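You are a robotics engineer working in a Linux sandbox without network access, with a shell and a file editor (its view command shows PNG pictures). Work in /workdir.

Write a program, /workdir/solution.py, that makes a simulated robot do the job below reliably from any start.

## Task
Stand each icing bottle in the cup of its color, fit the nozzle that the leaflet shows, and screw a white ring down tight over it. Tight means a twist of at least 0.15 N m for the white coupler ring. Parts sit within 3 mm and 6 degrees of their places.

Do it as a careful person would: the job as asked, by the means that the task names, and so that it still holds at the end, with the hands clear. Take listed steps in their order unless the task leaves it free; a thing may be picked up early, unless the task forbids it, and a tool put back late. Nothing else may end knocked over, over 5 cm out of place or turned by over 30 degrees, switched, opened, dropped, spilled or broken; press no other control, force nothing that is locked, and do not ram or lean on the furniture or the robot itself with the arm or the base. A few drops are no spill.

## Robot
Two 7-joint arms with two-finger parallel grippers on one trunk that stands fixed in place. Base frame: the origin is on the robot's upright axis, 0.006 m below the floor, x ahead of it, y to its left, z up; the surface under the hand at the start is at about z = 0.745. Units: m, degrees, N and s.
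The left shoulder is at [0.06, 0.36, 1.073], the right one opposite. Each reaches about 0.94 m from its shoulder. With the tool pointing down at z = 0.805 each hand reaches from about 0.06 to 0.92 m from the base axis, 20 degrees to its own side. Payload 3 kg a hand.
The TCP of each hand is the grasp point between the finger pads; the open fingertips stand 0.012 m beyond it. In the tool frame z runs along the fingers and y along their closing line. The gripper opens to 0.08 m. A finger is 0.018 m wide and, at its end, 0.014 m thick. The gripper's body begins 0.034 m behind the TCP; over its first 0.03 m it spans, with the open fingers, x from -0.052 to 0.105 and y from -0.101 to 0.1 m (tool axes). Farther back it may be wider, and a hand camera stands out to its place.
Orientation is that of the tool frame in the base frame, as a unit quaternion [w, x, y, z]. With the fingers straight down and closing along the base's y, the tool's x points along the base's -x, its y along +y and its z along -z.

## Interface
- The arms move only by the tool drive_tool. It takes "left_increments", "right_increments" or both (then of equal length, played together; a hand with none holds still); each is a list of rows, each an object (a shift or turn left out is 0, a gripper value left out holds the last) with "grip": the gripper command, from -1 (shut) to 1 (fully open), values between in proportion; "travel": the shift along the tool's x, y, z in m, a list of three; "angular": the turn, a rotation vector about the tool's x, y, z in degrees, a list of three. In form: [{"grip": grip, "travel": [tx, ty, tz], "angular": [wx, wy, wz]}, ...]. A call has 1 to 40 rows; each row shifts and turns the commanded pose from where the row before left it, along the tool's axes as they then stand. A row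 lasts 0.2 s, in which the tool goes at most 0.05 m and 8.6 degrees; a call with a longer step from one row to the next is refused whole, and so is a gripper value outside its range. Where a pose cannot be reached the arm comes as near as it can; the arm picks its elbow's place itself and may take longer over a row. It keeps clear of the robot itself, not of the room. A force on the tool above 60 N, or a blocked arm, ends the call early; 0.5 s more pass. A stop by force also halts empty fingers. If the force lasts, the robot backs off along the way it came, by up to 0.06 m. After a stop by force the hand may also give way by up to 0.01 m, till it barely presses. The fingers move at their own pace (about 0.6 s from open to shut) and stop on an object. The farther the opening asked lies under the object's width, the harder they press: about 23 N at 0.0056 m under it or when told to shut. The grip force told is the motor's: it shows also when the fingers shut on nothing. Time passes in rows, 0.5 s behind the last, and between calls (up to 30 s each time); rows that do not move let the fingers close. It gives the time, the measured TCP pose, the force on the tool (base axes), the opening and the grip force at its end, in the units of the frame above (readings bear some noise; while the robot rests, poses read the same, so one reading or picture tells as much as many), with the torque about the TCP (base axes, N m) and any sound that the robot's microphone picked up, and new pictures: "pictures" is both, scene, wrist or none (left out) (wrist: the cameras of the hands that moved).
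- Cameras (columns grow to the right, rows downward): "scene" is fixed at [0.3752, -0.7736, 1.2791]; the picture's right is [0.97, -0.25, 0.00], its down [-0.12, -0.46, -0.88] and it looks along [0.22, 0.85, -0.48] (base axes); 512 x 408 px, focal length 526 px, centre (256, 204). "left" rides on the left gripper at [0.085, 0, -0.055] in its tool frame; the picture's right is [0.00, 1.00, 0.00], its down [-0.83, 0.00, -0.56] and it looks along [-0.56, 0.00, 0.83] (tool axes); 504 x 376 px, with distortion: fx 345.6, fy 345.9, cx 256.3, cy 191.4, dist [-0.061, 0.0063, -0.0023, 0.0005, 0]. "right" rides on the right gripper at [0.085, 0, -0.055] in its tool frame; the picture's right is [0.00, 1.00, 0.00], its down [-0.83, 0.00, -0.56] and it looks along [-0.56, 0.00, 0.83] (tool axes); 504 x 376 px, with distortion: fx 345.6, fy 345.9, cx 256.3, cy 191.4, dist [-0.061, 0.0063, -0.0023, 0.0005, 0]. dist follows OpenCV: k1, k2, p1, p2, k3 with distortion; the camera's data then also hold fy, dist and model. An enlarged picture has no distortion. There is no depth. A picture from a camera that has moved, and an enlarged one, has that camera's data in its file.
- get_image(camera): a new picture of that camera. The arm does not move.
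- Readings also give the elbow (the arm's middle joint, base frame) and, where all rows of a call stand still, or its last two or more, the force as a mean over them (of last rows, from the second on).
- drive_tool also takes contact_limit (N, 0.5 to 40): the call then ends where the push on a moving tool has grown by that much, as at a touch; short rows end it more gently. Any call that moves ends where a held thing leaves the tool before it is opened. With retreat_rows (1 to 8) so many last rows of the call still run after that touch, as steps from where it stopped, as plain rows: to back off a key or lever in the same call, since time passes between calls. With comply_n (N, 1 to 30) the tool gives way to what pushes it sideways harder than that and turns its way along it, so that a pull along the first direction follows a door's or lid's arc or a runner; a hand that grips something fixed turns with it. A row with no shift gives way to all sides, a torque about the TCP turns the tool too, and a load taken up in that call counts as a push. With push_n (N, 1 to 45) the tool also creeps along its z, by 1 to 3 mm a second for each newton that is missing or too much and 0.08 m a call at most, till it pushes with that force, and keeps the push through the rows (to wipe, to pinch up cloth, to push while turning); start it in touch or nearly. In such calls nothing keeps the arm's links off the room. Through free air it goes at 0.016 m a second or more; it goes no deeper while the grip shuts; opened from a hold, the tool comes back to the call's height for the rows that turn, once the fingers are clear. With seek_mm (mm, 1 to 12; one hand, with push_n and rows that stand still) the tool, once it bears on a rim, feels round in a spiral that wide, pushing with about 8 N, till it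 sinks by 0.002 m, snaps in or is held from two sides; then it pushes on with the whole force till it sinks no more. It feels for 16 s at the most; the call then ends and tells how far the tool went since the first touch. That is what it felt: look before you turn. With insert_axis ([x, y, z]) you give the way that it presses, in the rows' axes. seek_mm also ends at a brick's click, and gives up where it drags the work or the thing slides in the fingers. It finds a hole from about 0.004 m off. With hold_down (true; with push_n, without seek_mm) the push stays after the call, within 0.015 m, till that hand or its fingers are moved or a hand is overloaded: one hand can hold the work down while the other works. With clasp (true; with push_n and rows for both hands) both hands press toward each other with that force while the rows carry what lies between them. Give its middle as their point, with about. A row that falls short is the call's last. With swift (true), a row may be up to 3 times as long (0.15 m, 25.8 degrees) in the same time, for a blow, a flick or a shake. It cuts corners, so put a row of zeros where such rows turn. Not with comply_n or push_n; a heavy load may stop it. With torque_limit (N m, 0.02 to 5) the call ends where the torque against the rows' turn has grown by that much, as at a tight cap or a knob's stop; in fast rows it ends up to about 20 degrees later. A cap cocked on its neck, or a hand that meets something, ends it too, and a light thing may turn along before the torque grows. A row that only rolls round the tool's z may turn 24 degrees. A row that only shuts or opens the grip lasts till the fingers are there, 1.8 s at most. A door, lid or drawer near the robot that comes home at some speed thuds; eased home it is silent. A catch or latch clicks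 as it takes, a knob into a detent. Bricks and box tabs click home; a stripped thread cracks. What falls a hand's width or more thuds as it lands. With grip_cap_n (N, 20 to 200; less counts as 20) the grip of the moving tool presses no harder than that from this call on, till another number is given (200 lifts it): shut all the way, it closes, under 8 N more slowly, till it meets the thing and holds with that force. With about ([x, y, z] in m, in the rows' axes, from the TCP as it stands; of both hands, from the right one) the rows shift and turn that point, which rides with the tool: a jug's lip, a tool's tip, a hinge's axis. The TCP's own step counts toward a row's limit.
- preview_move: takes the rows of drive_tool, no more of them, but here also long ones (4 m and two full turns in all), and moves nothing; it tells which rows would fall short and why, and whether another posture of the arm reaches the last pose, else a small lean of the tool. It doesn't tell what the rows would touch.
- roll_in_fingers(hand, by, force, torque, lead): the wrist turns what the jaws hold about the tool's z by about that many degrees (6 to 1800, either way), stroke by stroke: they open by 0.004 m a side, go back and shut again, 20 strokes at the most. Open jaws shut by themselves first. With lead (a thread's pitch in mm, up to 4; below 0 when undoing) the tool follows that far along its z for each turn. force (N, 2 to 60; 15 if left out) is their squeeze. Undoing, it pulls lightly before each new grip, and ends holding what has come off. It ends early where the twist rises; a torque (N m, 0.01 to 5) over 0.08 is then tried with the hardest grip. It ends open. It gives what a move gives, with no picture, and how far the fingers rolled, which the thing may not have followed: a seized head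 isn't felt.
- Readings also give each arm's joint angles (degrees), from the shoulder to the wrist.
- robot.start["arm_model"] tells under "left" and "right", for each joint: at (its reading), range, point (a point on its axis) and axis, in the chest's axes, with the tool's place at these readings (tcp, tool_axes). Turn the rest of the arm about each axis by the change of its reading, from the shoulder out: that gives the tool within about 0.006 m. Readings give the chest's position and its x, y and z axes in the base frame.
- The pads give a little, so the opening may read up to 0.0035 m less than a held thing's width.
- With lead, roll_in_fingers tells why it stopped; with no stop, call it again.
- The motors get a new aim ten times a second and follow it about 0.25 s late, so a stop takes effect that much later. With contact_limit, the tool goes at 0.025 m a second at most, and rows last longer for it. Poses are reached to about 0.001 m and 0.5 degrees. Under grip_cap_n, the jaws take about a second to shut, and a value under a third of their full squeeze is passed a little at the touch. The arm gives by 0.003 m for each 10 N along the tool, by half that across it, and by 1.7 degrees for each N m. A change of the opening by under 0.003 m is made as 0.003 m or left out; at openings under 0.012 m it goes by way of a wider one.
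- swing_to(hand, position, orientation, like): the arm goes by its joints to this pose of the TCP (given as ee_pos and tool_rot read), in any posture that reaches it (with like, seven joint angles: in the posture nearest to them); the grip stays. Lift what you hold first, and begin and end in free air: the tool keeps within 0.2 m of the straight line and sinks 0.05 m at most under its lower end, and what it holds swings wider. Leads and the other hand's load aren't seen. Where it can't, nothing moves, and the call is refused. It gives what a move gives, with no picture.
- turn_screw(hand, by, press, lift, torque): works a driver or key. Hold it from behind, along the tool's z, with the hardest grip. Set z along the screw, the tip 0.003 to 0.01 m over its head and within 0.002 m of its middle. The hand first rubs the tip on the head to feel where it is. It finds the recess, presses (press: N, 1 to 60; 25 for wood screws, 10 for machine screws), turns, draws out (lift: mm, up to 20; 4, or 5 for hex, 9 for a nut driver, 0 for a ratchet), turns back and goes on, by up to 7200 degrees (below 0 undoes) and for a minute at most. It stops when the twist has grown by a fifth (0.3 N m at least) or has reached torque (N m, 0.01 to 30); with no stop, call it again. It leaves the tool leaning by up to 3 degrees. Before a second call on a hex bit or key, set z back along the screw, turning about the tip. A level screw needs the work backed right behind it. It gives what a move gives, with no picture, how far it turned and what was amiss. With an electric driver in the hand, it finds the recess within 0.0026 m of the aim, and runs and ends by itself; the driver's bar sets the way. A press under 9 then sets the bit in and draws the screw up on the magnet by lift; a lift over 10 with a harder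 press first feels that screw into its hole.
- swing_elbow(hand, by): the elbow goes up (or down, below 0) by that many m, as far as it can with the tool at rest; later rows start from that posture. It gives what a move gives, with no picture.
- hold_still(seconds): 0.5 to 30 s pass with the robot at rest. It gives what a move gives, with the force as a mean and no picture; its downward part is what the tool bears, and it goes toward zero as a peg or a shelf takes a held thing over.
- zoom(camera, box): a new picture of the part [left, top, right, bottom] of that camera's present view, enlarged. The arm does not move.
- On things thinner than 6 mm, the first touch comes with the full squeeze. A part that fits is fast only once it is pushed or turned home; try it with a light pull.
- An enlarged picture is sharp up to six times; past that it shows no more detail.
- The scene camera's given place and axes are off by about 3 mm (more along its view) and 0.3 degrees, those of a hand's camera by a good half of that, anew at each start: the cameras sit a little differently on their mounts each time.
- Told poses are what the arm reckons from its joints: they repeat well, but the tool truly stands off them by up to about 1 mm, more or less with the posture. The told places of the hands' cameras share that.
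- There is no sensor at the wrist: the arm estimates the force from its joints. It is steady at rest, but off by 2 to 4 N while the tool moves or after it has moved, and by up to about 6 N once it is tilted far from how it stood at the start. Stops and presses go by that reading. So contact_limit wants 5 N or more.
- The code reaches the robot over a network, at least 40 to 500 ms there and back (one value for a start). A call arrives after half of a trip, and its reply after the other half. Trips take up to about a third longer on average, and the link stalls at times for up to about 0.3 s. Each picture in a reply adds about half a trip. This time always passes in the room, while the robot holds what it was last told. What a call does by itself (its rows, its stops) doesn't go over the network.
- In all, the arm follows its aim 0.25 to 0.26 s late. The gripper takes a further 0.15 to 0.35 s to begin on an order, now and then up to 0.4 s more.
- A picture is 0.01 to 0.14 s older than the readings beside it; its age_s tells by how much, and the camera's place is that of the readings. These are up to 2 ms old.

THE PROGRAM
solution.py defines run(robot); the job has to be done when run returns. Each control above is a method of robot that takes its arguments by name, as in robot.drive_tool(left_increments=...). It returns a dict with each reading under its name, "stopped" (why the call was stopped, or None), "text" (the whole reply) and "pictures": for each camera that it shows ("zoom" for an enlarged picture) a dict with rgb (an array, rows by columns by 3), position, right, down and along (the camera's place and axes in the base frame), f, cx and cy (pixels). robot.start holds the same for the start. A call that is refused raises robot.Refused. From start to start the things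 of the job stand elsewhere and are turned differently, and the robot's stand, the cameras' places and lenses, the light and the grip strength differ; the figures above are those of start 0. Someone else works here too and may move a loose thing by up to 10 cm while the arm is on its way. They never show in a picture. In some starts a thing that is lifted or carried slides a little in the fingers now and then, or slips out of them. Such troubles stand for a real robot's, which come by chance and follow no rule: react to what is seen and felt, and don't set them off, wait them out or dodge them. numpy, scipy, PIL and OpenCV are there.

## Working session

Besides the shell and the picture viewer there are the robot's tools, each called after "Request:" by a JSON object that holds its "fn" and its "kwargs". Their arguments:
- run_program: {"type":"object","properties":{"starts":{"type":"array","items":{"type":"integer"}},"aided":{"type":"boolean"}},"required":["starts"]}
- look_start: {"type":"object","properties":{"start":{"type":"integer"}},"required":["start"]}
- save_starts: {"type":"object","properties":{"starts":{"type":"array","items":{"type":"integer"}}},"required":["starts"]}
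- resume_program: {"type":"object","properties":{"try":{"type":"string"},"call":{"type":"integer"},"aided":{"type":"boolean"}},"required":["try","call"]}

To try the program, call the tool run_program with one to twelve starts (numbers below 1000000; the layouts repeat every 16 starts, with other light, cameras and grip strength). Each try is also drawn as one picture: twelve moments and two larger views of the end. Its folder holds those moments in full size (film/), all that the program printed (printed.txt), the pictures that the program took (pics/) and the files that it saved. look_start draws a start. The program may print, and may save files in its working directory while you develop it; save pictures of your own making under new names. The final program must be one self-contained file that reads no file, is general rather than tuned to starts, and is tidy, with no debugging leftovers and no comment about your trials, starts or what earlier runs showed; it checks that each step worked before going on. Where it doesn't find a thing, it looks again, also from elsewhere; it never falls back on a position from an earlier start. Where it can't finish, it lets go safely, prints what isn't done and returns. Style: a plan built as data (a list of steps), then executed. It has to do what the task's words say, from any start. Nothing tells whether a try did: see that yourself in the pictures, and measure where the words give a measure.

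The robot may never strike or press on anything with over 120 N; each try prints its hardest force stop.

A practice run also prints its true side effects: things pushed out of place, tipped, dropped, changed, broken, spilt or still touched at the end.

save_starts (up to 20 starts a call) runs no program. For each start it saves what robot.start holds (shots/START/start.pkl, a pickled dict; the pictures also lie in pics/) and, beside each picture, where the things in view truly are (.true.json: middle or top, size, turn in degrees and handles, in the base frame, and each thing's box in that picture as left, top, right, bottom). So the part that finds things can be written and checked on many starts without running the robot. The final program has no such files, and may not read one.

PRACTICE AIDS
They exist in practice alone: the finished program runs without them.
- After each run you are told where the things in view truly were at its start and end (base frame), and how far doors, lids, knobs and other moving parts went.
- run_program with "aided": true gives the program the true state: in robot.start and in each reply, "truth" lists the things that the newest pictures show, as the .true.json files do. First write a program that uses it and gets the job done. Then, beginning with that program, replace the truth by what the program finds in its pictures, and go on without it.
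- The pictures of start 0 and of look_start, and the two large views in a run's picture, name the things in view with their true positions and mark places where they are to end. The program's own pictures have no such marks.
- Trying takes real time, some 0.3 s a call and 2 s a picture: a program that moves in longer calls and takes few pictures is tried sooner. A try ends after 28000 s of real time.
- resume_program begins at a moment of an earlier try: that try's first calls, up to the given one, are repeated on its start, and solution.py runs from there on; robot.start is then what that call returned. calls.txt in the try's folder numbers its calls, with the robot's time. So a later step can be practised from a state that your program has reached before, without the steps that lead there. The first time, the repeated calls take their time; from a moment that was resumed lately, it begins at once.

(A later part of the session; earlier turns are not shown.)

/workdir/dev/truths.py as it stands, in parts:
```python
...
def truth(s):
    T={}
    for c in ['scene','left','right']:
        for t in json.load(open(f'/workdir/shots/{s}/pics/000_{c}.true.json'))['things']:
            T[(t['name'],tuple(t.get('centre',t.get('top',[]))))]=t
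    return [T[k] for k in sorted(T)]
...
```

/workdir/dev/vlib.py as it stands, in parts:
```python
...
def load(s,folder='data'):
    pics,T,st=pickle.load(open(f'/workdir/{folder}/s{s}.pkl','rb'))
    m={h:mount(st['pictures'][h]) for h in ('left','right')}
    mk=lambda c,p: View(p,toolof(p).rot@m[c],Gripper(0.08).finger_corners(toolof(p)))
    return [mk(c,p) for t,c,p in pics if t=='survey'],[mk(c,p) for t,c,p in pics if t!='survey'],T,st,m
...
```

```bash
cd /workdir && cat src/30_scene.py
```

```text
# --------------------------------------------------------------------------- scene

PLATE = 4 * MM     # nominal heights over the table: the caddy's plate,
BOARD = 10 * MM    # the peg board
PEG = 18 * MM      # and its pegs
# The share of its outline that the pictures have to show before a part is believed.
SURE = {'bottle': 0.5, 'ring': 0.5, 'nozzle': 0.43}
LIKELY = {'bottle': 0.38, 'ring': 0.42, 'nozzle': 0.33}


class Setback(Exception):
    """Something did not go as planned; the step has to look and try again."""


def sheet(origin, first, second, step):
    """Points that fill the parallelogram spanned by two vectors."""
    shares = lattice(spaced(0, 1, step / norm(first)), spaced(0, 1, step / norm(second)))
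    return origin + shares @ np.array([first, second])


def biggest_patch(mask):
    labels, count = ndimage.label(mask)
    return mask & (labels == 1 + np.argmax(np.bincount(labels.ravel(), minlength=count + 2)[1:]))


class Leaflet:
    """The leaflet on its stand.  Its frame has x to the reader's right and y up the page."""
    SLOPE = 55
    ASPECT = 0.77

    def __init__(self, foot):
        """Place it by the straight run among points that may belong to its lower edge."""
        if len(foot) < 50:
            raise Setback('the leaflet is not in sight')
        frames = [turn(Z, heading - 90) for heading in np.arange(-45, 45, 0.5)]
        depths = [np.sort(foot @ frame[:, 1]) for frame in frames]
        votes = np.array([np.searchsorted(d, d + 8 * MM) - np.arange(len(d)) for d in depths])
        best, first = np.unravel_index(votes.argmax(), votes.shape)
        across, back, up = (foot @ frames[best]).T
        left, right = np.percentile(across[abs(back - depths[best][first] - 4 * MM) < 6 * MM], [1, 99])
        self.frame = Pose(frames[best] @ [(left + right) / 2, depths[best][first], up[0]],
                          frames[best] @ turn(X, self.SLOPE))
        self.width = right - left + 0.012
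        self.height = self.ASPECT * self.width

    def bulk(self):
        """Points that fill the room taken by the leaflet and its stand."""
        width = self.width + 0.01
        face = self.frame.world(sheet(-width / 2 * X, width * X, (self.height + 0.015) * Y, 12 * MM))
        return np.concatenate([face - share * (face - self.frame.pos) * Z for share in (0, 0.4, 0.75)])

    def hides(self, points, eye):
        points, eye = self.frame.local(points), self.frame.local(eye)
        depth = np.minimum(points[..., 2:], 0)
        x, y, _ = np.moveaxis(points + (eye - points) * depth / (depth - eye[2]), -1, 0)
        return (points[..., 2] < 0) & (abs(x) < self.width / 2) & (y > 0) & (y < self.height)


class Scene:
    """What is known of the table and of all that stands on it."""

    def __init__(self, views):
        self.parts, self.cups = [], {}
        self.find_level(views)
        self.find_caddy(views)
        self.map_table(views)
        self.fixed = cKDTree(np.concatenate(self.fixtures))

    # Things that stay where they are

    def find_level(self, views):
        """The table's height and the size of the set, from the bottles and rings on it."""
        search = Search(views, [], np.array([0.6, 0, 0.745]))
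        spots = lattice(spaced(0.3, 0.9, 3 * MM), spaced(-0.65, 0.5, 3 * MM))
        levels = 0.742 + np.array([-0.012, -0.004, 0.004, 0.012])
        found = [refine(refine(thing, views, ANY_SIZE), views, ANY_SIZE) for shape in (RING, BOTTLE)
                 for thing in search.best(shape, 1.0, spots, levels, STANDING, 3)]
        found = [thing for thing in found if thing.match > SURE[thing.shape.name]]
        if len(found) < 3:
            raise Setback('too few bottles and rings are in sight')
        heights = np.array([thing.pose.pos[2] for thing in found])
        self.table = heights[abs(heights - np.sort(heights)[1]) < 3 * MM].mean()
        self.scale = np.median([thing.scale for thing in found])

    def find_caddy(self, views):
        floor = self.table + PLATE * self.scale
        search = Search(views, [], np.array([0.6, 0, floor]))
        spots = lattice(spaced(0.35, 0.85, 2.5 * MM), spaced(-0.5, 0.45, 2.5 * MM))
        found = [refine(cup, views, LEVEL) for cup in search.best(CUP, self.scale, spots, [floor], STANDING, 8)]
        rows = [(a, b, c) for a, b, c in itertools.permutations(found, 3)
                if 0.065 < norm(a.middle - b.middle) < 0.12 and norm(a.middle + c.middle - 2 * b.middle) < 0.008]
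        if not rows:
            raise Setback('the caddy is not in sight')
        row = max(rows, key=lambda cups: sum(cup.match for cup in cups))
        tints = [tint_of(cup, views, row) for cup in row]
        names = min(itertools.permutations(ICINGS),
                    key=lambda names: sum(abs(PALETTE[n] - tint) ** 2 for n, tint in zip(names, tints)))
        self.cups = {name: replace(cup, colour=name) for name, cup in zip(names, row)}
        along = unit(row[2].middle - row[0].middle)
        length, width = 0.3 * self.scale * along, 0.09 * self.scale * np.cross(Z, along)
        self.fixtures = [sheet(row[1].pose.pos - (length + width) / 2, length, width, 4 * MM)]

    def map_table(self, views):
        """The table's extent, the leaflet and the peg board, from where the table's colour shows."""
        xs, ys = np.arange(0.2, 1.2, 4 * MM), np.arange(-0.9, 0.8, 4 * MM)
        cells = lattice(xs, ys, [self.table]).reshape(len(xs), len(ys), 3)
        middle = (abs(cells[..., 0] - 0.55) < 0.2) & (abs(cells[..., 1] + 0.05) < 0.45)
        bare, white = np.zeros(middle.shape, bool), np.zeros(middle.shape)
        for view in views:
            seen, rgb = view.sees(cells), sample(cv2.GaussianBlur(view.rgb, (0, 0), 1), view.project(cells))
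            table = np.median(rgb[seen & middle], 0)
            alike = abs(chroma(rgb) - chroma(table)) < 0.16
            pale = ~alike & (abs(chroma(rgb) - PALETTE['white']) < 0.25) & (rgb[..., 0] > 1.4 * table[0])
            bare |= seen & alike & (rgb.sum(-1) > 0.5 * table.sum())
            white += seen * np.where(pale, 1, -1)
        top = biggest_patch(ndimage.binary_opening(bare, iterations=3))
        hull = cv2.convexHull(np.argwhere(top)[:, ::-1])[:, 0]
        inside = cv2.fillConvexPoly(np.uint8(top), hull, 1) > 0
        behind = cells[..., 0] > min(cup.middle[0] for cup in self.cups.values()) + 0.05
        footprint = biggest_patch(ndimage.binary_opening(inside & ~bare & behind, iterations=9))
        foot = ndimage.binary_dilation(footprint, iterations=30) & (white > 0) & np.roll(bare, 2, 0)
        self.leaflet = Leaflet(cells[foot & inside])
        self.fixtures.append(self.leaflet.bulk())
        for view in views:
            view.leaflet = self.leaflet
        inside &= ~self.leaflet.hides(cells, 100 * Z)
        self.spots = cells[ndimage.binary_erosion(inside, iterations=3)][:, :2]
        self.place_board(cells, inside & (white > 0), views)
        corners = cells[hull[:, 1], hull[:, 0]]
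        for a, b in zip(corners, np.roll(corners, 1, 0)):
            if abs(b - a)[0] > abs(b - a)[1] or a[0] > 0.7:  # all sides but the near one may have a wall
                self.fixtures.append(sheet(a, b - a, 0.45 * Z, 15 * MM))

    def place_board(self, cells, white, views):
        half = np.array([100, 30, 0])
        corners = half * np.array([(1, 1, 0), (-1, 1, 0), (-1, -1, 0), (1, -1, 0)])
        rim = Wire(list(zip(corners, np.roll(corners, 1, 0))))
        offsets = (cells[:61, :61] - cells[30, 30]) / self.scale / MM
        guesses = []
        for heading in range(0, 180, 4):
            stamp = (abs(offsets @ turn(Z, heading)) <= half).all(-1)
            filled = cv2.filter2D(np.float32(white), -1, stamp / stamp.sum())
            centre = cells.reshape(-1, 3)[filled.argmax()] + 14 * MM * Z
            guesses.append(Thing(rim, self.scale, Pose(centre, turn(Z, heading)), match=filled.max()))
        board = max(guesses, key=lambda guess: guess.match)
        if board.match < 0.5:
            return
        board = refine(board, views, (20, 20, 5, 0, 0, 10, 0), spans=(8, 5, 3, 2, 1))
        length, width = (board.pose.rot * 2 * half * MM * self.scale).T[:2]
        top = sheet(board.middle - (length + width) / 2, length, width, 4 * MM)
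        peg = np.concatenate([Solid.circle(r * MM, PEG * self.scale, 3 * MM)[0] for r in (4, 8)])
        self.fixtures += [top, top[::3] - 6 * MM * Z]
        self.fixtures += [peg + [*(board.middle + share * length)[:2], self.table] for share in (-0.32, 0, 0.32)]
        self.board = board

    # Loose parts

    def things(self, without=()):
        return [thing for thing in [*self.cups.values(), *self.parts] if thing not in without]

    def missing(self, kind):
        """The colours of the parts of this kind whose place is not known."""
        known = [part.colour for part in self.parts if part.shape.name == kind]
        return ['white'] * (3 - len(known)) if kind == 'ring' else [c for c in SHAPES[kind] if c not in known]

    def confirm(self, guess, views, others):
        """Fit a guessed part and name its colour; its match is 0 if it cannot be there."""
        shapes = SHAPES[guess.shape.name]
        others = [o for o in others if norm(o.middle - guess.middle) < 0.15]
        part = refine(guess, views, ANY_POSE, others, (2.5, 1.6, 1.0))
        tint = tint_of(part, views, others)
        colour = nearest_colour(tint, shapes)
        part = refine(replace(part, shape=shapes[colour], colour=colour), views, ANY_POSE, others, (1.2, 0.7))
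        if part.tilt < 10:
            straight = Pose(part.middle - part.shape.height * part.scale / 2 * Z, np.eye(3))
            straight = refine(replace(part, pose=straight), views, UPRIGHT, others, (1.2, 0.7))
            if straight.match > 0.93 * part.match:
                part = straight
        skin = part.skin[::3]
        sunk = part.bottom < self.table - 4 * MM or any(o.contains(skin, 2 * MM).mean() > 0.03 for o in others)
        props = np.concatenate([self.fixed_near(part.middle, 0.07)] + [o.skin for o in others])
        afloat = part.bottom > self.table + 5 * MM and cKDTree(props).query(skin)[0].min() > 5 * MM
        if sunk or afloat or abs(tint - PALETTE[colour]) > 0.3 + 0.3 * abs(PALETTE[colour]):
            part.match = 0.0
        return part

    def seek(self, kind, views, others, spots, levels, axes, count):
        """Likely poses of a part of this kind, the best first."""
        search = Search(views, [o for o in others if o.shape is not CUP], np.append(spots.mean(0), levels[0]))
        shape = next(iter(SHAPES[kind].values()))
        found = [self.confirm(guess, [view for view in views if view.sees(guess.middle)], others)
                 for guess in search.best(shape, self.scale, spots, levels, axes, count)]
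        return sorted(found, key=lambda part: -part.match)

    def discover(self, views):
        """Seek the missing parts on the table: standing first, then lying, then leaning."""
        spots = self.spots[sum(view.sees(np.insert(self.spots, 2, self.table + 0.01, 1)) for view in views) > 1]
        levels = self.table + self.scale * np.array([0, PLATE, BOARD])
        rounds = [(dict.fromkeys(SHAPES, STANDING), SURE), (RESTING, SURE), (dict.fromkeys(SHAPES, ANY_AXIS), LIKELY)]
        for (axes, least), kind in itertools.product(rounds, SHAPES):
            if not self.missing(kind) or not len(spots):
                continue
            for part in self.seek(kind, views, self.things(), spots, levels, axes[kind], 16):
                apart = all(norm(part.middle - other.middle) > 0.02 for other in self.parts)
                if part.match > least[kind] and apart and part.colour in self.missing(kind):
                    self.parts.append(part)

    # Room to move

    def fixed_near(self, point, radius):
        return self.fixed.data[self.fixed.query_ball_point(point, radius)]
```

```bash
cd /workdir && cat dev/vlib.py dev/v9.py dev/v10.py dev/xlib.py dev/scr.py dev/c1.py
```

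```text
import sys,glob,pickle,time
sys.path.insert(0,'/workdir/dev')
PIXEL_OFFSET=0.5
exec(''.join(open(f).read() for f in sorted(glob.glob('/workdir/src/*.py'))))
from mont import mont
np.set_printoptions(precision=4,suppress=True,linewidth=170)
def draw(view,things,centre=None,half=0.05,size=250,others=(),gamma=0.7):
    if centre is None: c=complex(*view.valid.shape[::-1])/2; k=1; W,H=view.valid.shape[::-1]
    else: c=view.project(np.array(centre)); k=size/(2*half/view.grain(np.array(centre))); W=H=size
    M=np.array([[k,0,W/2-k*c.real],[0,k,H/2-k*c.imag]])
    im=cv2.warpAffine(np.uint8(255*(np.clip(view.rgb[...,::-1],0,255)/255)**gamma),M,(W,H),flags=cv2.INTER_CUBIC)
    for i,t in enumerate(things):
        P,_=visible_outline(t,view,[o for o in others if o is not t])
        for p in (view.project(P)-c)*k+complex(W/2,H/2): cv2.circle(im,(int(round(p.real*16)),int(round(p.imag*16))),10,[(0,0,255),(255,255,0),(255,0,255)][i%3],-1,cv2.LINE_AA,4)
    return im
from xlib import q2R
CAMP=np.array([0.085,0,-0.055]); CAMAX=np.array([[0,1,0],[-0.8259,0,-0.5639],[-0.5639,0,0.8259]]).T
def toolof(p):
    R=np.array([p['right'],p['down'],p['along']]).T@CAMAX.T; return Pose(p['position']-R@CAMP,R)
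def mount(p,w=0.0802):
    v=View(p); tool=toolof(p); W=Gripper(w).finger_edges()
    f=max([refine(Thing(W,1,tool.shifted(tool.rot@s*MM)),[v],UPRIGHT,spans=(1.5,0.8,0.3)) for s in lattice([-2,2],[-2,2],[-4,0,4])],key=lambda t:t.match)
    return -tool.local(f.pose.pos)
def load(s,folder='data'):
    pics,T,st=pickle.load(open(f'/workdir/{folder}/s{s}.pkl','rb'))
    m={h:mount(st['pictures'][h]) for h in ('left','right')}
    mk=lambda c,p: View(p,toolof(p).rot@m[c],Gripper(0.08).finger_corners(toolof(p)))
    return [mk(c,p) for t,c,p in pics if t=='survey'],[mk(c,p) for t,c,p in pics if t!='survey'],T,st,m
STARTS=[98,101,102,103,104,106,107,109,110,111,113,124]
def tscale(T): return [t for t in T if 'peg' in t['name']][0]['size'][0]/0.2
def tthings(T,s=None):
    s=s or tscale(T); out=[]
    for t in T:
        n=t['name'].split()
        sh=BOTTLE if n[-1]=='bottle' else RING if n[-1]=='ring' else NOZZLES[n[0]] if n[-1]=='nozzle' else None
        if sh is None: continue
        th=Thing(sh,s,Pose(np.array(t['centre'])-Z*sh.height*s/2,np.eye(3)),n[0]); th.ttilt=t.get('tilt',0); out.append(th)
    return out
from vlib import *
for s in [int(a) for a in sys.argv[1:]] or STARTS:
    V,L,T,st,m=load(s); TT=tthings(T); t0=time.time()
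    S=Scene(V); t1=time.time(); S.discover(V); t2=time.time()
    z0=np.median([t.pose.pos[2] for t in TT]); b=[t for t in T if 'peg' in t['name']][0]; lf=[t for t in T+st['truth'] if 'leaflet' in t['name']]
    print(s,'%.1f %.1f s'%(t1-t0,t2-t1),'dz %.1f ds %.1f%%'%((S.table-z0)*1e3,100*(S.scale/TT[0].scale-1)),[(c[0],round(float(t.middle[1]),2)) for c,t in S.cups.items()],'board',((S.board.middle-b['centre'])*1e3).round(),'leaf %.3f'%S.leaflet_width,[(S.leaflet.local(np.array(l['centre'])).round(3),l['size'][0]) for l in lf[:1]])
    o=[]
    for p in S.parts:
        t=min([t for t in TT if str(t)==str(p)],key=lambda t:norm(t.middle-p.middle)); e=norm(t.middle-p.middle)*1e3
        o.append('%s %.2f'%(str(p)[0]+p.shape.name[0],p.match)+(' e%.0f'%e if e>2.5 else '')+(' t%.0f/%d'%(p.tilt,t.ttilt) if p.tilt>1 or t.ttilt>1 else ''))
    print('    ',', '.join(o),[S.missing(k) for k in SHAPES if S.missing(k)])
from vlib import *
ims=[]
for s in STARTS[:6]:
    V,L,T,st,m=load(s); S=Scene(V); lf=S.leaflet
    P=lf.frame.world(lattice(np.linspace(1,0,385)*lf.height,np.linspace(-.5,.5,500)*lf.width,[0])[:,[1,0,2]]).reshape(385,500,3)
    ims.append(np.uint8(sample(L[0].rgb,L[0].project(P))[...,::-1]*L[0].sees(P)[...,None]))
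mont(ims,'v.png',3)
import numpy as np, pickle, os, json
from scipy.spatial.transform import Rotation as Rot
np.set_printoptions(precision=4,suppress=True,linewidth=160)
def q2R(q): return Rot.from_quat([q[1],q[2],q[3],q[0]]).as_matrix()
def R2q(R):
    q=Rot.from_matrix(R).as_quat(); return [q[3],q[0],q[1],q[2]]
DOWN=np.diag([-1.,1,-1])
def Rz(a): return Rot.from_euler('z',a,degrees=True).as_matrix()
def Ry(a): return Rot.from_euler('y',a,degrees=True).as_matrix()
def Rx(a): return Rot.from_euler('x',a,degrees=True).as_matrix()
class X:
    def __init__(s,robot):
        s.r=robot; s.last=robot.start; s.n=0; s.log=[]
    def pose(s,h): return np.array(s.last[h+'_ee_pos']),q2R(s.last[h+'_tool_rot'])
    def rows(s,h,p,R=None,step=0.04,ang=8,frm=None):
        p0,R0=frm or s.pose(h)
        if R is None: R=R0
        p=np.array(p,float)
        rv=Rot.from_matrix(R0.T@R).as_rotvec(degrees=True)
        n=max(1,int(np.ceil(np.linalg.norm(p-p0)/step)),int(np.ceil(np.linalg.norm(rv)/ang)))
        out=[];Rc=R0
        for i in range(n):
            out.append({'travel':(Rc.T@(p-p0)/n).tolist(),'angular':(rv/n).tolist()})
            Rc=Rc@Rot.from_rotvec(rv/n,degrees=True).as_matrix()
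        return out
    def call(s,name,**k):
        s.last=getattr(s.r,name)(**k); return s.last
    def drive(s,h,rows,**k):
        for i in range(0,len(rows),40):
            s.call('drive_tool',**{h+'_increments':rows[i:i+40]},**k)
            if s.last['stopped']: print('  stopped:',s.last['stopped']); break
        return s.last
    def move(s,h,p,R=None,step=0.04,ang=8,**k):
        return s.drive(h,s.rows(h,p,R,step,ang),**k)
    def grip(s,h,w,**k):
        return s.drive(h,[{'grip':float(np.clip(w/0.04-1,-1,1))}],**k)
    def show(s,h,tag=''):
        l=s.last; print(tag,'t',l['clock'],'p',l[h+'_ee_pos'],'q',l[h+'_tool_rot'],'F',l[h+'_contact_force'],'T',l[h+'_ft_torque'],'w',l[h+'_gripper_width'],'gf',l[h+'_grip_force'])
    def extra(s):
        print('   >>',' | '.join(x for x in s.last['text'].split('\n') if not x.startswith(('left_','right_','chest','clock'))))
    def pic(s,cam,tag='',box=None):
        r=s.r.zoom(camera=cam,box=[int(b) for b in box]) if box is not None else s.r.get_image(camera=cam)
        p=r['pictures']['zoom' if box is not None else cam]
        s.log.append((tag,cam,box,p,r.get('truth'))); s.truth=r.get('truth'); s.lastpic=r
        return p
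    def save(s,name='log.pkl'): pickle.dump(s.log,open(name,'wb'))
def proj(p,X):
    d=np.array(X)-p['position']; z=d@p['along']; x=d@p['right']/z; y=d@p['down']/z
    if 'dist' in p:
        k1,k2,p1,p2,k3=p['dist']; r2=x*x+y*y; g=1+k1*r2+k2*r2*r2
        x,y=x*g+2*p1*x*y+p2*(r2+2*x*x),y*g+p1*(r2+2*y*y)+2*p2*x*y
    return np.array([p['f']*x+p['cx'],p.get('fy',p['f'])*y+p['cy']]).T
CAMP=np.array([0.085,0,-0.055]); CAMA=np.array([-0.5639,0,0.8259])
def campose(target,dist,elev,yaw=0):
    # camera looks at target from 'elev' degrees above the horizontal
    R=Rz(yaw)@Ry(elev-55.7)@DOWN
    c=np.array(target)-dist*(R@CAMA)
    return c-R@CAMP,R
class Scr:
    def __init__(s,x,h,cup): s.x=x; s.h=h; s.cup=np.array(cup); s.off=np.zeros(3); s.c=x.pose(h)[0]
    def near(s): return [t for t in s.x.last.get('truth',[]) if np.hypot(*(np.array(t['centre'][:2])-s.cup))<0.02]
    def rel(s): n=s.near(); return int(n[2]['yaw']-n[0]['yaw'])%360
    def F(s): return np.array(s.x.last[s.h+'_contact_force'])
    def T(s): return s.x.last[s.h+'_ft_torque'][2]
    def st(s,tag):
        l=s.x.last; h=s.h
        print(tag,l['clock'],l[h+'_ee_pos'],'j7',l[h+'_joint angles'][6],l[h+'_contact_force'],l[h+'_ft_torque'],l[h+'_gripper_width'],(l['stopped'] or '')[:90],[(t['name'][:1],t['centre'][2],int(t['yaw']),t['tilt']) for t in s.near()],'rel',s.rel(),'off',(s.off*1e3).round(1))
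    def turn(s,a,step=15,dz=0,**k):
        n=int(np.ceil(abs(a)/step)); s.x.drive(s.h,[{'angular':[0,0,a/n],'travel':[0,0,dz/n]}]*n,**k)
    def shift(s,d,n=2):
        d=np.array(d); R=s.x.pose(s.h)[1]; s.x.drive(s.h,[{'travel':(R.T@d/n).tolist()}]*n); s.off=s.off+d
    def press(s,P,it=3):
        for i in range(it):
            F=s.F(); p=s.x.pose(s.h)[0]; dF=P-F[2]
            rad=p[:2]-[0.06,-0.36 if s.h=='right' else 0.36]; rad/=np.linalg.norm(rad)
            if i and abs(dF)<2 and np.linalg.norm(F[:2])<3: break
            s.shift(np.r_[-rad*dF*0.00013+F[:2]*0.0002+0.7*(s.c-p)[:2],-dF*0.00052],2 if abs(dF)<12 else 4)
    def relax(s): s.shift(-s.off,3)
def run(robot):
    x=X(robot); T={}
    def note():
        for t in x.truth or []: T[(t['name'],tuple(t['centre']))]=t
    def park(h):
        s=1 if h=='left' else -1
        x.call('swing_to',hand=h,position=[0.36,0.39*s,1.15],orientation=R2q(DOWN),like=[0,-48,0,149,0,80,0])
    park('right')
    for h,ys in (('left',(0.04,0.22,0.40)),('right',(-0.14,-0.34,-0.54))):
        for px,lean,order in ((0.62,-15,-1),(0.46,-25,1)):
            for y in ys[::order]:
                x.move(h,[px,y,1.06],Ry(-lean)@DOWN,step=0.049); x.pic(h,'survey'); note()
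        if h=='left':
            lf=([t for t in list(T.values())+robot.start['truth'] if t['name']=='leaflet']+[dict(centre=[0.9,0.1,0.87],yaw=-90)])[0]
            p,R=campose(lf['centre'],0.42,38,lf['yaw']+90); p[1]=min(p[1],0.38); x.move(h,p,R,step=0.049); x.pic(h,'leaflet')
            park('left')
    pickle.dump(([(t,c,p) for t,c,b,p,_ in x.log],list(T.values()),{k:v for k,v in robot.start.items()}),open('survey.pkl','wb'))
```

View /workdir/start0/pics/000_scene.png

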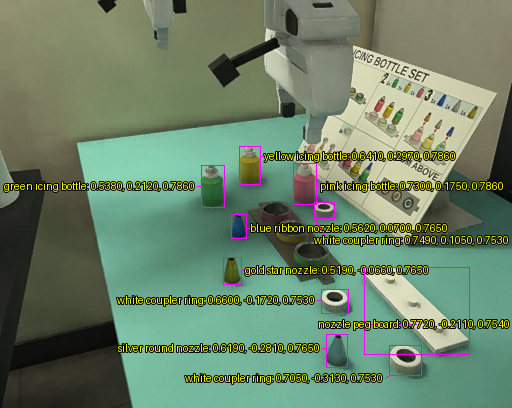

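View /workdir/dev/v.png

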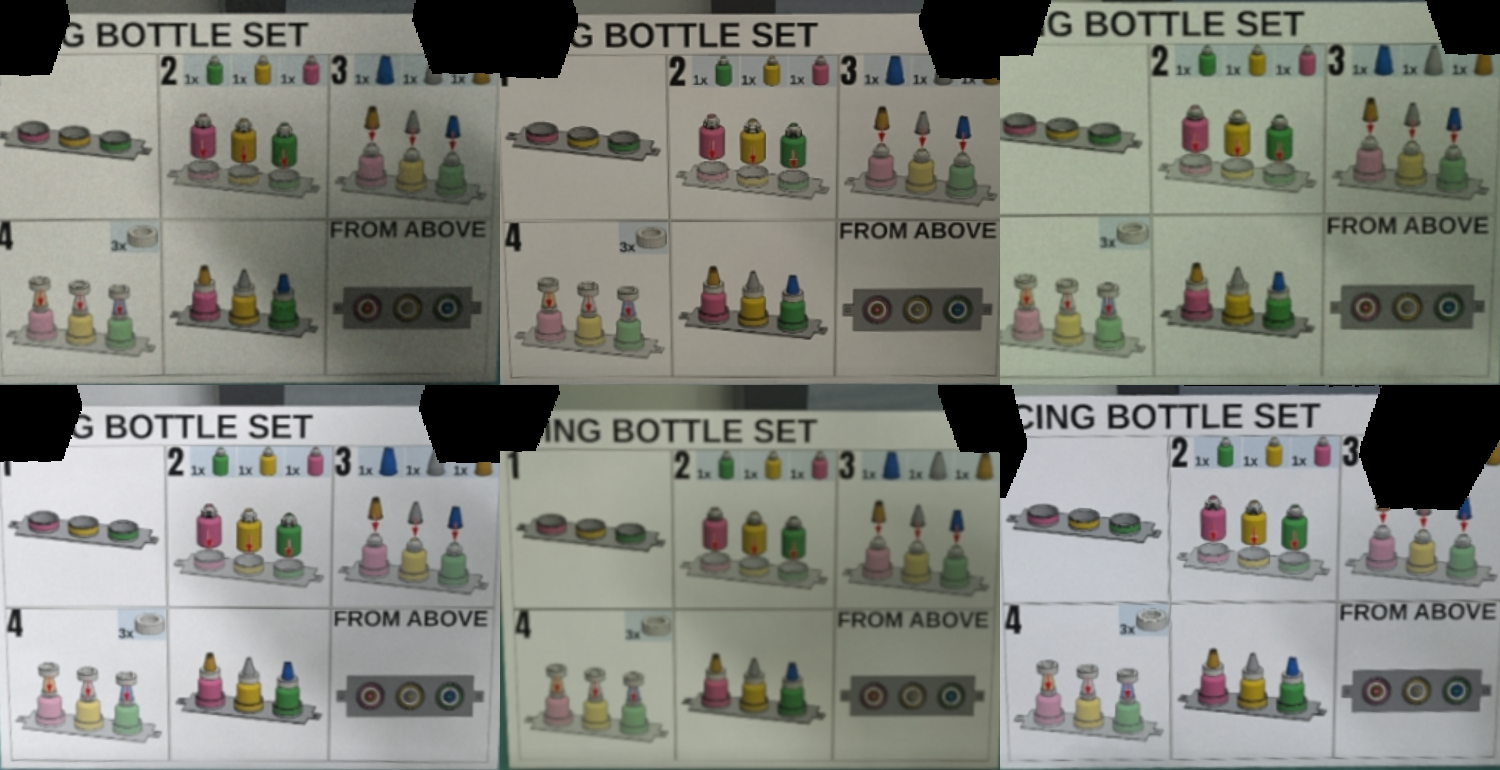

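```bash
cd /workdir/dev && sed -i 's/S.leaflet_width/S.leaflet.width/; s/S.leaflet.local/S.leaflet.frame.local/' v9.py && (time python v9.py 111 113 98) ; cat e10.py e11.py e9.py e3b.py; cat ../shots/0/pics/*scene.true.json | head -c 2500
```

```text
111 3.2 25.1 s dz -0.3 ds -0.1% [('p', 0.21), ('y', 0.12), ('g', 0.03)] board [-1. -1.  0.] leaf 0.408 [(array([-0.   ,  0.157,  0.001]), 0.407)]
     gb 0.78, yb 0.77, pb 0.74, wr 0.73, wr 0.72, sn 0.67, bn 0.61 e4, gn 0.59 e4 [['white']]
113 2.8 24.1 s dz -0.3 ds -0.1% [('p', 0.07), ('y', -0.01), ('g', -0.1)] board [-2.  0.  2.] leaf 0.427 [(array([ 0.002,  0.163, -0.   ]), 0.421)]
     pb 0.81, yb 0.70, gb 0.68, wr 0.72, wr 0.71, wr 0.67, bn 0.60, gn 0.60, sn 0.47 e13 t113/105 []
98 2.8 3.3 s dz 0.3 ds -0.4% [('g', -0.16), ('y', -0.07), ('p', 0.01)] board [-1. -1. 10.] leaf 0.430 [(array([-0.004,  0.167, -0.002]), 0.43)]
     yb 0.81, pb 0.79, gb 0.73, wr 0.75, wr 0.74, wr 0.71, bn 0.58, gn 0.54 e4, sn 0.52 []
def run(robot):
    x=X(robot); h='right'
    def sh(t):
        l=x.last; print(t,l['clock'],l[h+'_ee_pos'],l[h+'_joint angles'],'E',l[h+'_elbow'],l[h+'_contact_force'],[s for s in l['text'].split('\n') if 'reach' in s or 'stop' in s])
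    print({k:v for k,v in robot.preview_move(right_increments=x.rows(h,[1.2,0,0.9],step=9)+[{'angular':[0,0,170]}]).items() if k!='truth'})
    print({k:v for k,v in robot.preview_move(right_increments=x.rows(h,[0.5,-0.2,0.9],step=9)).items() if k!='truth'})
    x.call('swing_to',hand='left',position=[0.36,0.38,1.15],orientation=R2q(DOWN),like=[0,-50,0,150,0,80,0]); h='left'; sh('park'); print(x.last['text'][-400:]); h='right'
    for p,R,t in [([0.45,-0.2,1.05],Ry(-25)@DOWN,'fwd25 high'),([0.38,-0.4,1.05],Ry(-25)@DOWN,'fwd25 near'),([0.65,-0.4,1.05],Ry(-25)@DOWN,'fwd25 far'),([0.55,-0.2,0.88],DOWN,'down'),
        ([0.55,-0.2,0.88],Ry(-52)@DOWN,'fwd52'),([0.55,-0.2,0.88],DOWN,'down'),([0.55,-0.2,0.88],Ry(33)@DOWN,'back33'),([0.55,-0.2,0.88],Ry(52)@DOWN,'back52'),([0.55,-0.2,0.88],DOWN,'down'),
        ([0.55,-0.2,0.9],Rz(90)@Ry(-52)@DOWN,'toleft52'),([0.55,-0.2,0.9],Rz(90)@Ry(33)@DOWN,'toright33'),([0.55,-0.2,0.88],DOWN,'down'),
        ([0.55,-0.2,0.9],Rz(-70)@Ry(-52)@DOWN,'toright52'),([0.55,-0.2,0.9],Rz(-70)@Ry(33)@DOWN,'toleft33'),([0.55,-0.2,0.88],DOWN,'down'),([0.33,-0.3,0.80],DOWN,'near'),([0.55,-0.2,0.88],DOWN,'down'),([0.5,0.25,0.95],DOWN,'cross'),([0.55,-0.2,0.88],DOWN,'down')]:
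        x.move(h,p,R,step=0.049,ang=8.5); sh(t)
    for p in ([0.55,-0.2,0.88],[0.55,-0.2,0.88],[0.552,-0.2,0.88],[0.552,-0.201,0.88],[0.55,-0.2,0.879],[0.55,-0.2,0.86],[0.55,-0.2,0.88]):
        x.move(h,p,DOWN); sh(str(p))
    x.call('swing_elbow',hand=h,by=0.1); sh('elbow up')
    x.call('swing_to',hand=h,position=[0.55,-0.2,0.95],orientation=R2q(DOWN),like=[18,0,0,130,0,45,18]); sh('swing')
    x.call('swing_to',hand=h,position=[0.65,0.0,0.95],orientation=R2q(Rz(180)@DOWN),like=[31,0,0,130,0,45,-149]); sh('swing')
    print(' '*3000)
def run(robot):
    x=X(robot); h='right'; s=Scr(x,h,[0.655,0.0275]); Z=0.7453; S=0.954
    s.st('0'); x.grip(h,0.056)
    c=np.array([0.6555,0.028,Z+0.087*S+0.012])
    x.move(h,c+[0,0,0.006]); x.grip(h,0.031); x.move(h,c+[0,0,0.004]); s.st('above'); x.pic('right')
    x.move(h,c+[0,0,-0.01],step=0.002,contact_limit=6); s.st('touch'); s.c=x.pose(h)[0]; x.pic('right')
    for P in (12,20,30,40,50):
        s.press(P); s.st('P%d'%P)
        for k in range(3): s.turn(12,6); s.st('  turn')
    x.pic('right')
    s.relax(); s.st('end')
    print(' '*3000)
def run(robot):
    x=X(robot); h='right'; s=Scr(x,h,[0.655,0.0275]); Z=0.7453; S=0.954
    s.st('0'); x.grip(h,0.056)
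    p,R=x.pose(h); yaw=np.degrees(np.arctan2(-R[1,0],-R[0,0])); print(yaw)
    s.turn((yaw-(186.3+18)+180)%360-180,24); x.grip(h,0); s.st('ready')
    az=6.3; th=48; u=Rz(az)@[1,0,0]; RL=Rz(az)@Ry(th-90)@DOWN
    c=np.array([0.655,0.0275,Z+0.0223*S+0.012]); rad=0.025*S+0.0147
    def sh(t): x.show('left',t); print('    ',x.last['left_joint angles'],x.last['left_elbow'],x.last['right_elbow']); x.extra()
    x.move('left',c-u*(rad+0.08)+[0,0.1,0.15],RL); sh('a')
    x.grip('left',0)
    x.move('left',c-u*(rad+0.06)+[0,0,0.06],RL); sh('b')
    x.move('left',c-u*(rad+0.03)+[0,0,0.01],RL,step=0.02); sh('c')
    x.move('left',c-u*(rad+0.01),RL,step=0.01); sh('d')
    x.pic('scene','s',[130,100,340,280])
    x.move('left',c-u*(rad-0.01),RL,step=0.002,contact_limit=8); sh('e'); s.st('e')
    x.drive('left',[{'travel':(RL.T@u*0.002).tolist()}]*2); sh('f'); s.st('f')
    x.pic('scene','s',[130,100,340,280]); x.pic('scene'); x.pic('left')
    for i in range(9):
        s.turn(4); s.st('t'); x.extra(); print('    L',x.last['left_contact_force'])
    print(' '*3000)
def run(robot):
    x=X(robot); Z=0.7453
    def go(h,p,R=DOWN,**k):
        x.move(h,p,R,**k)
    def fine(h,p,R=DOWN):
        x.move(h,p,R); x.show(h,'a'); x.move(h,p,R); x.show(h,'b')
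    def down(h,d,step=0.004,**k):
        n=int(np.ceil(abs(d)/step)); x.drive(h,[{'travel':[0,0,d/n]}]*n,**k); x.show(h,'down')
    def snap(h,tag): x.pic(h,tag,[126,180,386,376]) if "on" in tag or "noz over" in tag else None
    go('right',[0.5,-0.3,1.0])
    h='left'; cup=np.array([0.655,0.0275])
    fine(h,[0.641,0.297,Z+0.12]); down(h,0.066,0.02)
    x.grip(h,0); x.show(h,'grip'); x.extra()
    down(h,-0.11,0.02); snap(h,'bottle')
    fine(h,[*cup,Z+0.164]); down(h,0.075,0.02); snap(h,'bottle over')
    down(h,0.04,contact_limit=8); x.extra()
    x.grip(h,0.07); x.show(h,'open'); down(h,-0.1,0.03); x.pic(h,'placed'); print([t for t in x.truth if 'yellow' in t['name']])
    go(h,[0.45,0.35,1.0])
    h='right'
    fine(h,[0.619,-0.281,Z+0.08]); down(h,0.065,0.02)
    x.grip(h,0); x.show(h,'grip'); x.extra()
    down(h,-0.11,0.02); snap(h,'noz')
    fine(h,[*cup,Z+0.125]); down(h,0.015,0.02); snap(h,'noz over'); print([t for t in x.truth if 'yellow' in t['name'] or 'silver' in t['name']])
    down(h,0.025,0.002,contact_limit=6); x.extra(); snap(h,'noz on')
    x.grip(h,0.06); down(h,-0.08,0.03); x.pic(h,'placed'); print([t for t in x.truth if 'yellow' in t['name'] or 'silver' in t['name']])
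    go(h,[0.66,-0.172,Z+0.17])
    fine(h,[0.6597,-0.172,Z+0.06]); down(h,0.0405,0.02)
    x.grip(h,0); x.show(h,'grip'); x.extra()
    down(h,-0.13,0.02); snap(h,'ring')
    fine(h,[*cup,Z+0.15]); snap(h,'ring over')
    down(h,0.07,0.003,contact_limit=6); x.extra(); snap(h,'ring on'); print([t for t in x.truth if np.hypot(*(np.array(t['centre'][:2])-cup))<0.02])
    x.pic('scene','s',[240,140,340,250])
    x.save()
{"time_s": 0.0, "things": [{"name": "pink icing bottle", "centre": [0.73, 0.175, 0.786], "size": [0.048, 0.048, 0.082], "yaw": -68.0, "tilt": 0, "foot_top_z": [0.745, 0.827], "box": [293, 163, 316, 204]}, {"name": "gold star nozzle", "centre": [0.519, -0.066, 0.765], "size": [0.029, 0.029, 0.04], "yaw": 117.0, "tilt": 0, "foot_top_z": [0.745, 0.785], "box": [223, 257, 241, 284]}, {"name": "yellow icing bottle", "centre": [0.641, 0.297, 0.786], "size": [0.048, 0.048, 0.082], "yaw": -24.0, "tilt": 0, "foot_top_z": [0.745, 0.827], "box": [239, 146, 260, 184]}, {"name": "silver round nozzle", "centre": [0.619, -0.281, 0.765], "size": [0.029, 0.029, 0.04], "yaw": -99.0, "tilt": 0, "foot_top_z": [0.745, 0.785], "box": [326, 334, 347, 367]}, {"name": "green icing bottle", "centre": [0.538, 0.212, 0.786], "size": [0.048, 0.048, 0.082], "yaw": -22.0, "tilt": 0, "foot_top_z": [0.745, 0.827], "box": [201, 165, 224, 207]}, {"name": "blue ribbon nozzle", "centre": [0.562, 0.07, 0.765], "size": [0.029, 0.029, 0.04], "yaw": 121.0, "tilt": 0, "foot_top_z": [0.745, 0.785], "box": [231, 214, 246, 238]}, {"name": "white coupler ring", "centre": [0.749, 0.105, 0.753], "size": [0.04, 0.04, 0.015], "yaw": 13.0, "tilt": 0, "foot_top_z": [0.746, 0.761], "box": [314, 202, 334, 218]}, {"name": "white coupler ring", "centre": [0.66, -0.172, 0.753], "size": [0.04, 0.04, 0.015], "yaw":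 -121.0, "tilt": 0, "foot_top_z": [0.746, 0.761], "box": [321, 289, 348, 313]}, {"name": "white coupler ring", "centre": [0.705, -0.313, 0.753], "size": [0.04, 0.04, 0.015], "yaw": -53.0, "tilt": 0, "foot_top_z": [0.746, 0.761], "box": [389, 345, 421, 375]}, {"name": "nozzle peg board", "centre": [0.772, -0.211, 0.754], "size": [0.19, 0.057, 0.017], "yaw": -84.0, "tilt": 0, "foot_top_z": [0.745, 0.763], "box": [364, 267, 469, 354]}]}
real	1m3.924s
user	1m4.250s
sys	0m0.986s
```

```bash
cd /workdir/dev && cat truths.py && python truths.py 2>&1 | head -60; python - <<'E'
import pickle
st=pickle.load(open('/workdir/shots/0/start.pkl','rb'))
print(st.keys()); 
import json
print(json.dumps(st['arm_model'],default=str)[:2600])
E
cat ../runs/0*_start*/printed.txt | grep -a "fall short" | head -3 | cut -c1-900
```

```text
import json,sys,pickle,glob
def truth(s):
    T={}
    for c in ['scene','left','right']:
        for t in json.load(open(f'/workdir/shots/{s}/pics/000_{c}.true.json'))['things']:
            T[(t['name'],tuple(t.get('centre',t.get('top',[]))))]=t
    return [T[k] for k in sorted(T)]
if __name__=='__main__':
  for s in map(int,sys.argv[1:]):
    d=pickle.load(open(f'/workdir/shots/{s}/start.pkl','rb'))
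    print('==',s,d['left_ee_pos'],d['left_tool_rot'],d['right_ee_pos'],d['right_tool_rot'],d['chest position'],d['pictures']['left']['f'],d['pictures']['left']['rgb'].shape,d['pictures']['left']['dist'])
    for t in truth(s):
        print('  ',{k:v for k,v in t.items() if k!='box'}.values())
dict_keys(['stopped', 'text', 'clock', 'left_ee_pos', 'left_tool_rot', 'left_contact_force', 'left_ft_torque', 'left_gripper_width', 'left_grip_force', 'left_joint angles', 'left_elbow', 'right_ee_pos', 'right_tool_rot', 'right_contact_force', 'right_ft_torque', 'right_gripper_width', 'right_grip_force', 'right_joint angles', 'right_elbow', 'chest position', 'chest axes', 'pictures', 'arm_model'])
{"left": {"at": [3.86, -24.48, 4.65, 143.31, 2.2, 61.1, 7.04], "range": [[-164.0, 164.0], [-99.0, 99.0], [-164.0, 164.0], [6.0, 174.0], [-164.0, 164.0], [-33.0, 179.0], [-209.0, 119.0]], "point": [[0.06, 0.36, 0.0], [0.06, 0.36, 0.0], [-0.0706, 0.3688, 0.2876], [0.0036, 0.3571, 0.3217], [0.3764, 0.3079, 0.2084], [0.3764, 0.3079, 0.2084], [0.4638, 0.2971, 0.1014]], "axis": [[0.0, 0.0, -1.0], [0.0673, 0.9977, 0.0], [0.4134, -0.0279, -0.9101], [0.1408, 0.9895, 0.0336], [-0.869, 0.1072, 0.4831], [0.1225, 0.9925, 0.0], [-0.0002, 0.0, 1.0]], "slides": [false, false, false, false, false, false, false], "tcp": [0.4638, 0.2971, 0.0014], "tool_axes": [[-1.0, -0.0001, -0.0002], [-0.0001, 1.0, 0.0], [0.0002, 0.0, -1.0]]}, "right": {"at": [14.13, 1.53, 4.39, 118.18, -0.11, 60.19, 18.62], "range": [[-164.0, 164.0], [-99.0, 99.0], [-164.0, 164.0], [6.0, 174.0], [-164.0, 164.0], [-33.0, 179.0], [-209.0, 119.0]], "point": [[0.06, -0.36, 0.0], [0.06, -0.36, 0.0], [0.0682, -0.3579, 0.3159], [0.1464, -0.3317, 0.3137], [0.5013, -0.2126, 0.1951], [0.5013, -0.2126, 0.1951], [0.5849, -0.1844, 0.0882]], "axis": [[0.0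, 0.0, 1.0], [-0.2442, 0.9697, 0.0], [0.0259, 0.0065, 0.9996], [-0.3177, 0.9482, 0.002], [0.8233, 0.2769, -0.4956], [-0.3186, 0.9479, 0.0004], [0.0015, 0.0009, -1.0]], "slides": [false, false, false, false, false, false, false], "tcp": [0.5851, -0.1843, -0.0118], "tool_axes": [[-1.0, 0.0008, -0.0015], [0.0008, 1.0, 0.0009], [0.0015, 0.0009, -1.0]]}}
{'stopped': None, 'text': 'right hand would fall short: row 1, 2 (row 1: the arm is stretched; short by 0.403 m and 0.0 degrees; no clear posture reaches the last pose from here)', 'right hand would fall short': 'row 1, 2 (row 1: the arm is stretched; short by 0.403 m and 0.0 degrees; no clear posture reaches the last pose from here)', 'pictures': {}}
```

```bash
cd /workdir/dev && python - <<'E'
from truths import truth
import pickle
for s in range(16):
    T=truth(s); d=pickle.load(open(f'/workdir/shots/{s}/start.pkl','rb'))
    print(s,' '.join('%s%s(%.2f,%.2f%s)'%(t['name'][0],t['name'].split()[-1][0],t['centre'][0],t['centre'][1],(',t%d'%t['tilt']) if t.get('tilt') and 'leaf' not in t['name'] else '') for t in T), d['left_ee_pos'],d['right_ee_pos'])
E
```

```text
0 bn(0.56,0.07) gn(0.52,-0.07) gb(0.54,0.21) nb(0.77,-0.21) pb(0.73,0.17) sn(0.62,-0.28) wr(0.66,-0.17) wr(0.70,-0.31) wr(0.75,0.10) yb(0.64,0.30) [0.4637, 0.2973, 1.0746] [0.5851, -0.1842, 1.0612]
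1 bn(0.83,-0.19) gn(0.70,-0.33) gb(0.55,-0.12) ll(0.89,0.13) nb(0.77,-0.25) pb(0.62,0.35) sn(0.70,-0.19,t105) wr(0.55,-0.20) wr(0.63,-0.37) wr(0.65,-0.20) yb(0.76,-0.09) [0.5949, 0.1838, 0.982] [0.5053, -0.318, 1.0092]
2 bn(0.67,-0.12) gn(0.47,-0.48) gb(0.69,0.35) nb(0.64,-0.33,t180) pb(0.56,0.22) sn(0.74,-0.34) wr(0.34,-0.31) wr(0.45,-0.24) wr(0.49,-0.42) yb(0.68,0.14) [0.4885, 0.2209, 1.0464] [0.5234, -0.2067, 1.0795]
3 bn(0.82,-0.47) gn(0.52,-0.21) gb(0.74,-0.06) ll(0.91,-0.14) nb(0.70,-0.39) pb(0.75,0.02) sn(0.57,-0.44) wr(0.57,-0.54) wr(0.61,-0.36) wr(0.75,-0.19) yb(0.50,0.17) [0.6154, 0.1491, 1.0378] [0.5807, -0.2945, 0.9915]
4 bn(0.41,-0.18) gn(0.73,-0.07) gb(0.55,0.05) ll(0.92,-0.10) nb(0.69,-0.35) pb(0.66,0.16) sn(0.55,-0.40) wr(0.46,-0.49) wr(0.49,-0.39) wr(0.82,-0.41) yb(0.71,-0.19) [0.6425, 0.1815, 0.9922] [0.5196, -0.4505, 1.0623]
5 bn(0.66,-0.08) gn(0.65,0.06) gb(0.56,0.40) ll(0.88,0.09) nb(0.68,-0.11) pb(0.41,0.17) sn(0.41,-0.01) wr(0.51,-0.22) wr(0.51,-0.31) wr(0.62,-0.38) yb(0.47,0.43) [0.4965, 0.3694, 1.0379] [0.5582, -0.1188, 1.0441]
6 bn(0.85,-0.08) gn(0.66,-0.21) gb(0.51,0.22) nb(0.81,-0.13) pb(0.61,0.33) sn(0.74,0.15) wr(0.56,-0.03) wr(0.60,-0.27) wr(0.82,0.04) yb(0.71,0.27) [0.465, 0.3439, 1.0547] [0.5075, -0.1295, 1.0409]
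7 bn(0.71,-0.17) gn(0.81,0.19) gb(0.69,0.38) nb(0.83,-0.11) pb(0.45,0.35) sn(0.77,-0.16) wr(0.59,0.02) wr(0.68,-0.32) wr(0.80,0.04) yb(0.72,0.30) [0.4452, 0.2855, 1.0266] [0.591, -0.145, 1.0682]
8 bn(0.59,-0.01) gn(0.81,-0.11) gb(0.64,0.19) ll(0.86,0.15) nb(0.65,-0.21) pb(0.56,0.41) sn(0.50,-0.17) wr(0.53,-0.25) wr(0.56,-0.37) wr(0.56,-0.15) yb(0.42,0.00) [0.4907, 0.1985, 1.0192] [0.5443, -0.1644, 1.0703]
9 bn(0.82,-0.27) gn(0.41,-0.18) gb(0.74,0.24) ll(0.93,0.02) nb(0.72,-0.18) pb(0.62,0.29) sn(0.72,-0.38) wr(0.54,-0.19) wr(0.64,-0.16) wr(0.76,0.05) yb(0.75,-0.03) [0.4795, 0.3177, 1.0433] [0.588, -0.1329, 1.004]
10 bn(0.75,-0.45) gn(0.68,-0.18,t16) gb(0.78,-0.08) ll(0.97,-0.09) nb(0.78,-0.26) pb(0.71,0.12) sn(0.66,-0.11) wr(0.55,-0.31) wr(0.56,-0.18) wr(0.78,0.00) yb(0.53,0.34) [0.4954, 0.2001, 1.054] [0.6091, -0.1837, 1.0006]
11 bn(0.86,-0.20) gn(0.56,-0.09) gb(0.75,0.04) ll(0.93,0.09) pb(0.52,0.21) sn(0.47,-0.22) wr(0.55,-0.27) wr(0.60,-0.42) wr(0.69,-0.21) yb(0.61,0.20) [0.5821, 0.1395, 1.0678] [0.501, -0.2763, 1.0753]
12 bn(0.55,-0.34,t100) gn(0.47,-0.26) gb(0.64,0.13) ll(0.87,-0.15) nb(0.61,-0.37) pb(0.47,0.20) sn(0.41,-0.14) wr(0.45,-0.04) wr(0.52,-0.58) wr(0.79,-0.46) yb(0.68,-0.11) [0.5504, 0.1506, 0.9849] [0.5503, -0.3849, 0.9912]
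13 bn(0.53,-0.37) gn(0.42,-0.05) gb(0.45,0.24) nb(0.72,-0.21,t180) pb(0.76,0.17) sn(0.80,-0.26) wr(0.52,0.01) wr(0.53,-0.20) wr(0.56,-0.27) yb(0.77,0.26) [0.5256, 0.3724, 1.0885] [0.5947, -0.1074, 1.0906]
14 bn(0.71,-0.30) gn(0.71,-0.23) gb(0.70,-0.16) ll(0.88,-0.26) nb(0.63,-0.39) pb(0.72,-0.02) sn(0.39,-0.32) wr(0.45,-0.15) wr(0.48,-0.40) wr(0.58,-0.61) yb(0.50,0.12) [0.5409, 0.0932, 1.0267] [0.5403, -0.4317, 0.9826]
15 bn(0.46,-0.06) gn(0.48,-0.16) gb(0.48,0.04) nb(0.72,-0.13) pb(0.67,0.33) sn(0.85,-0.24) wr(0.52,-0.26) wr(0.64,-0.23) wr(0.87,-0.15) yb(0.74,0.03) [0.5455, 0.2849, 1.0692] [0.4892, -0.1622, 0.9968]
```

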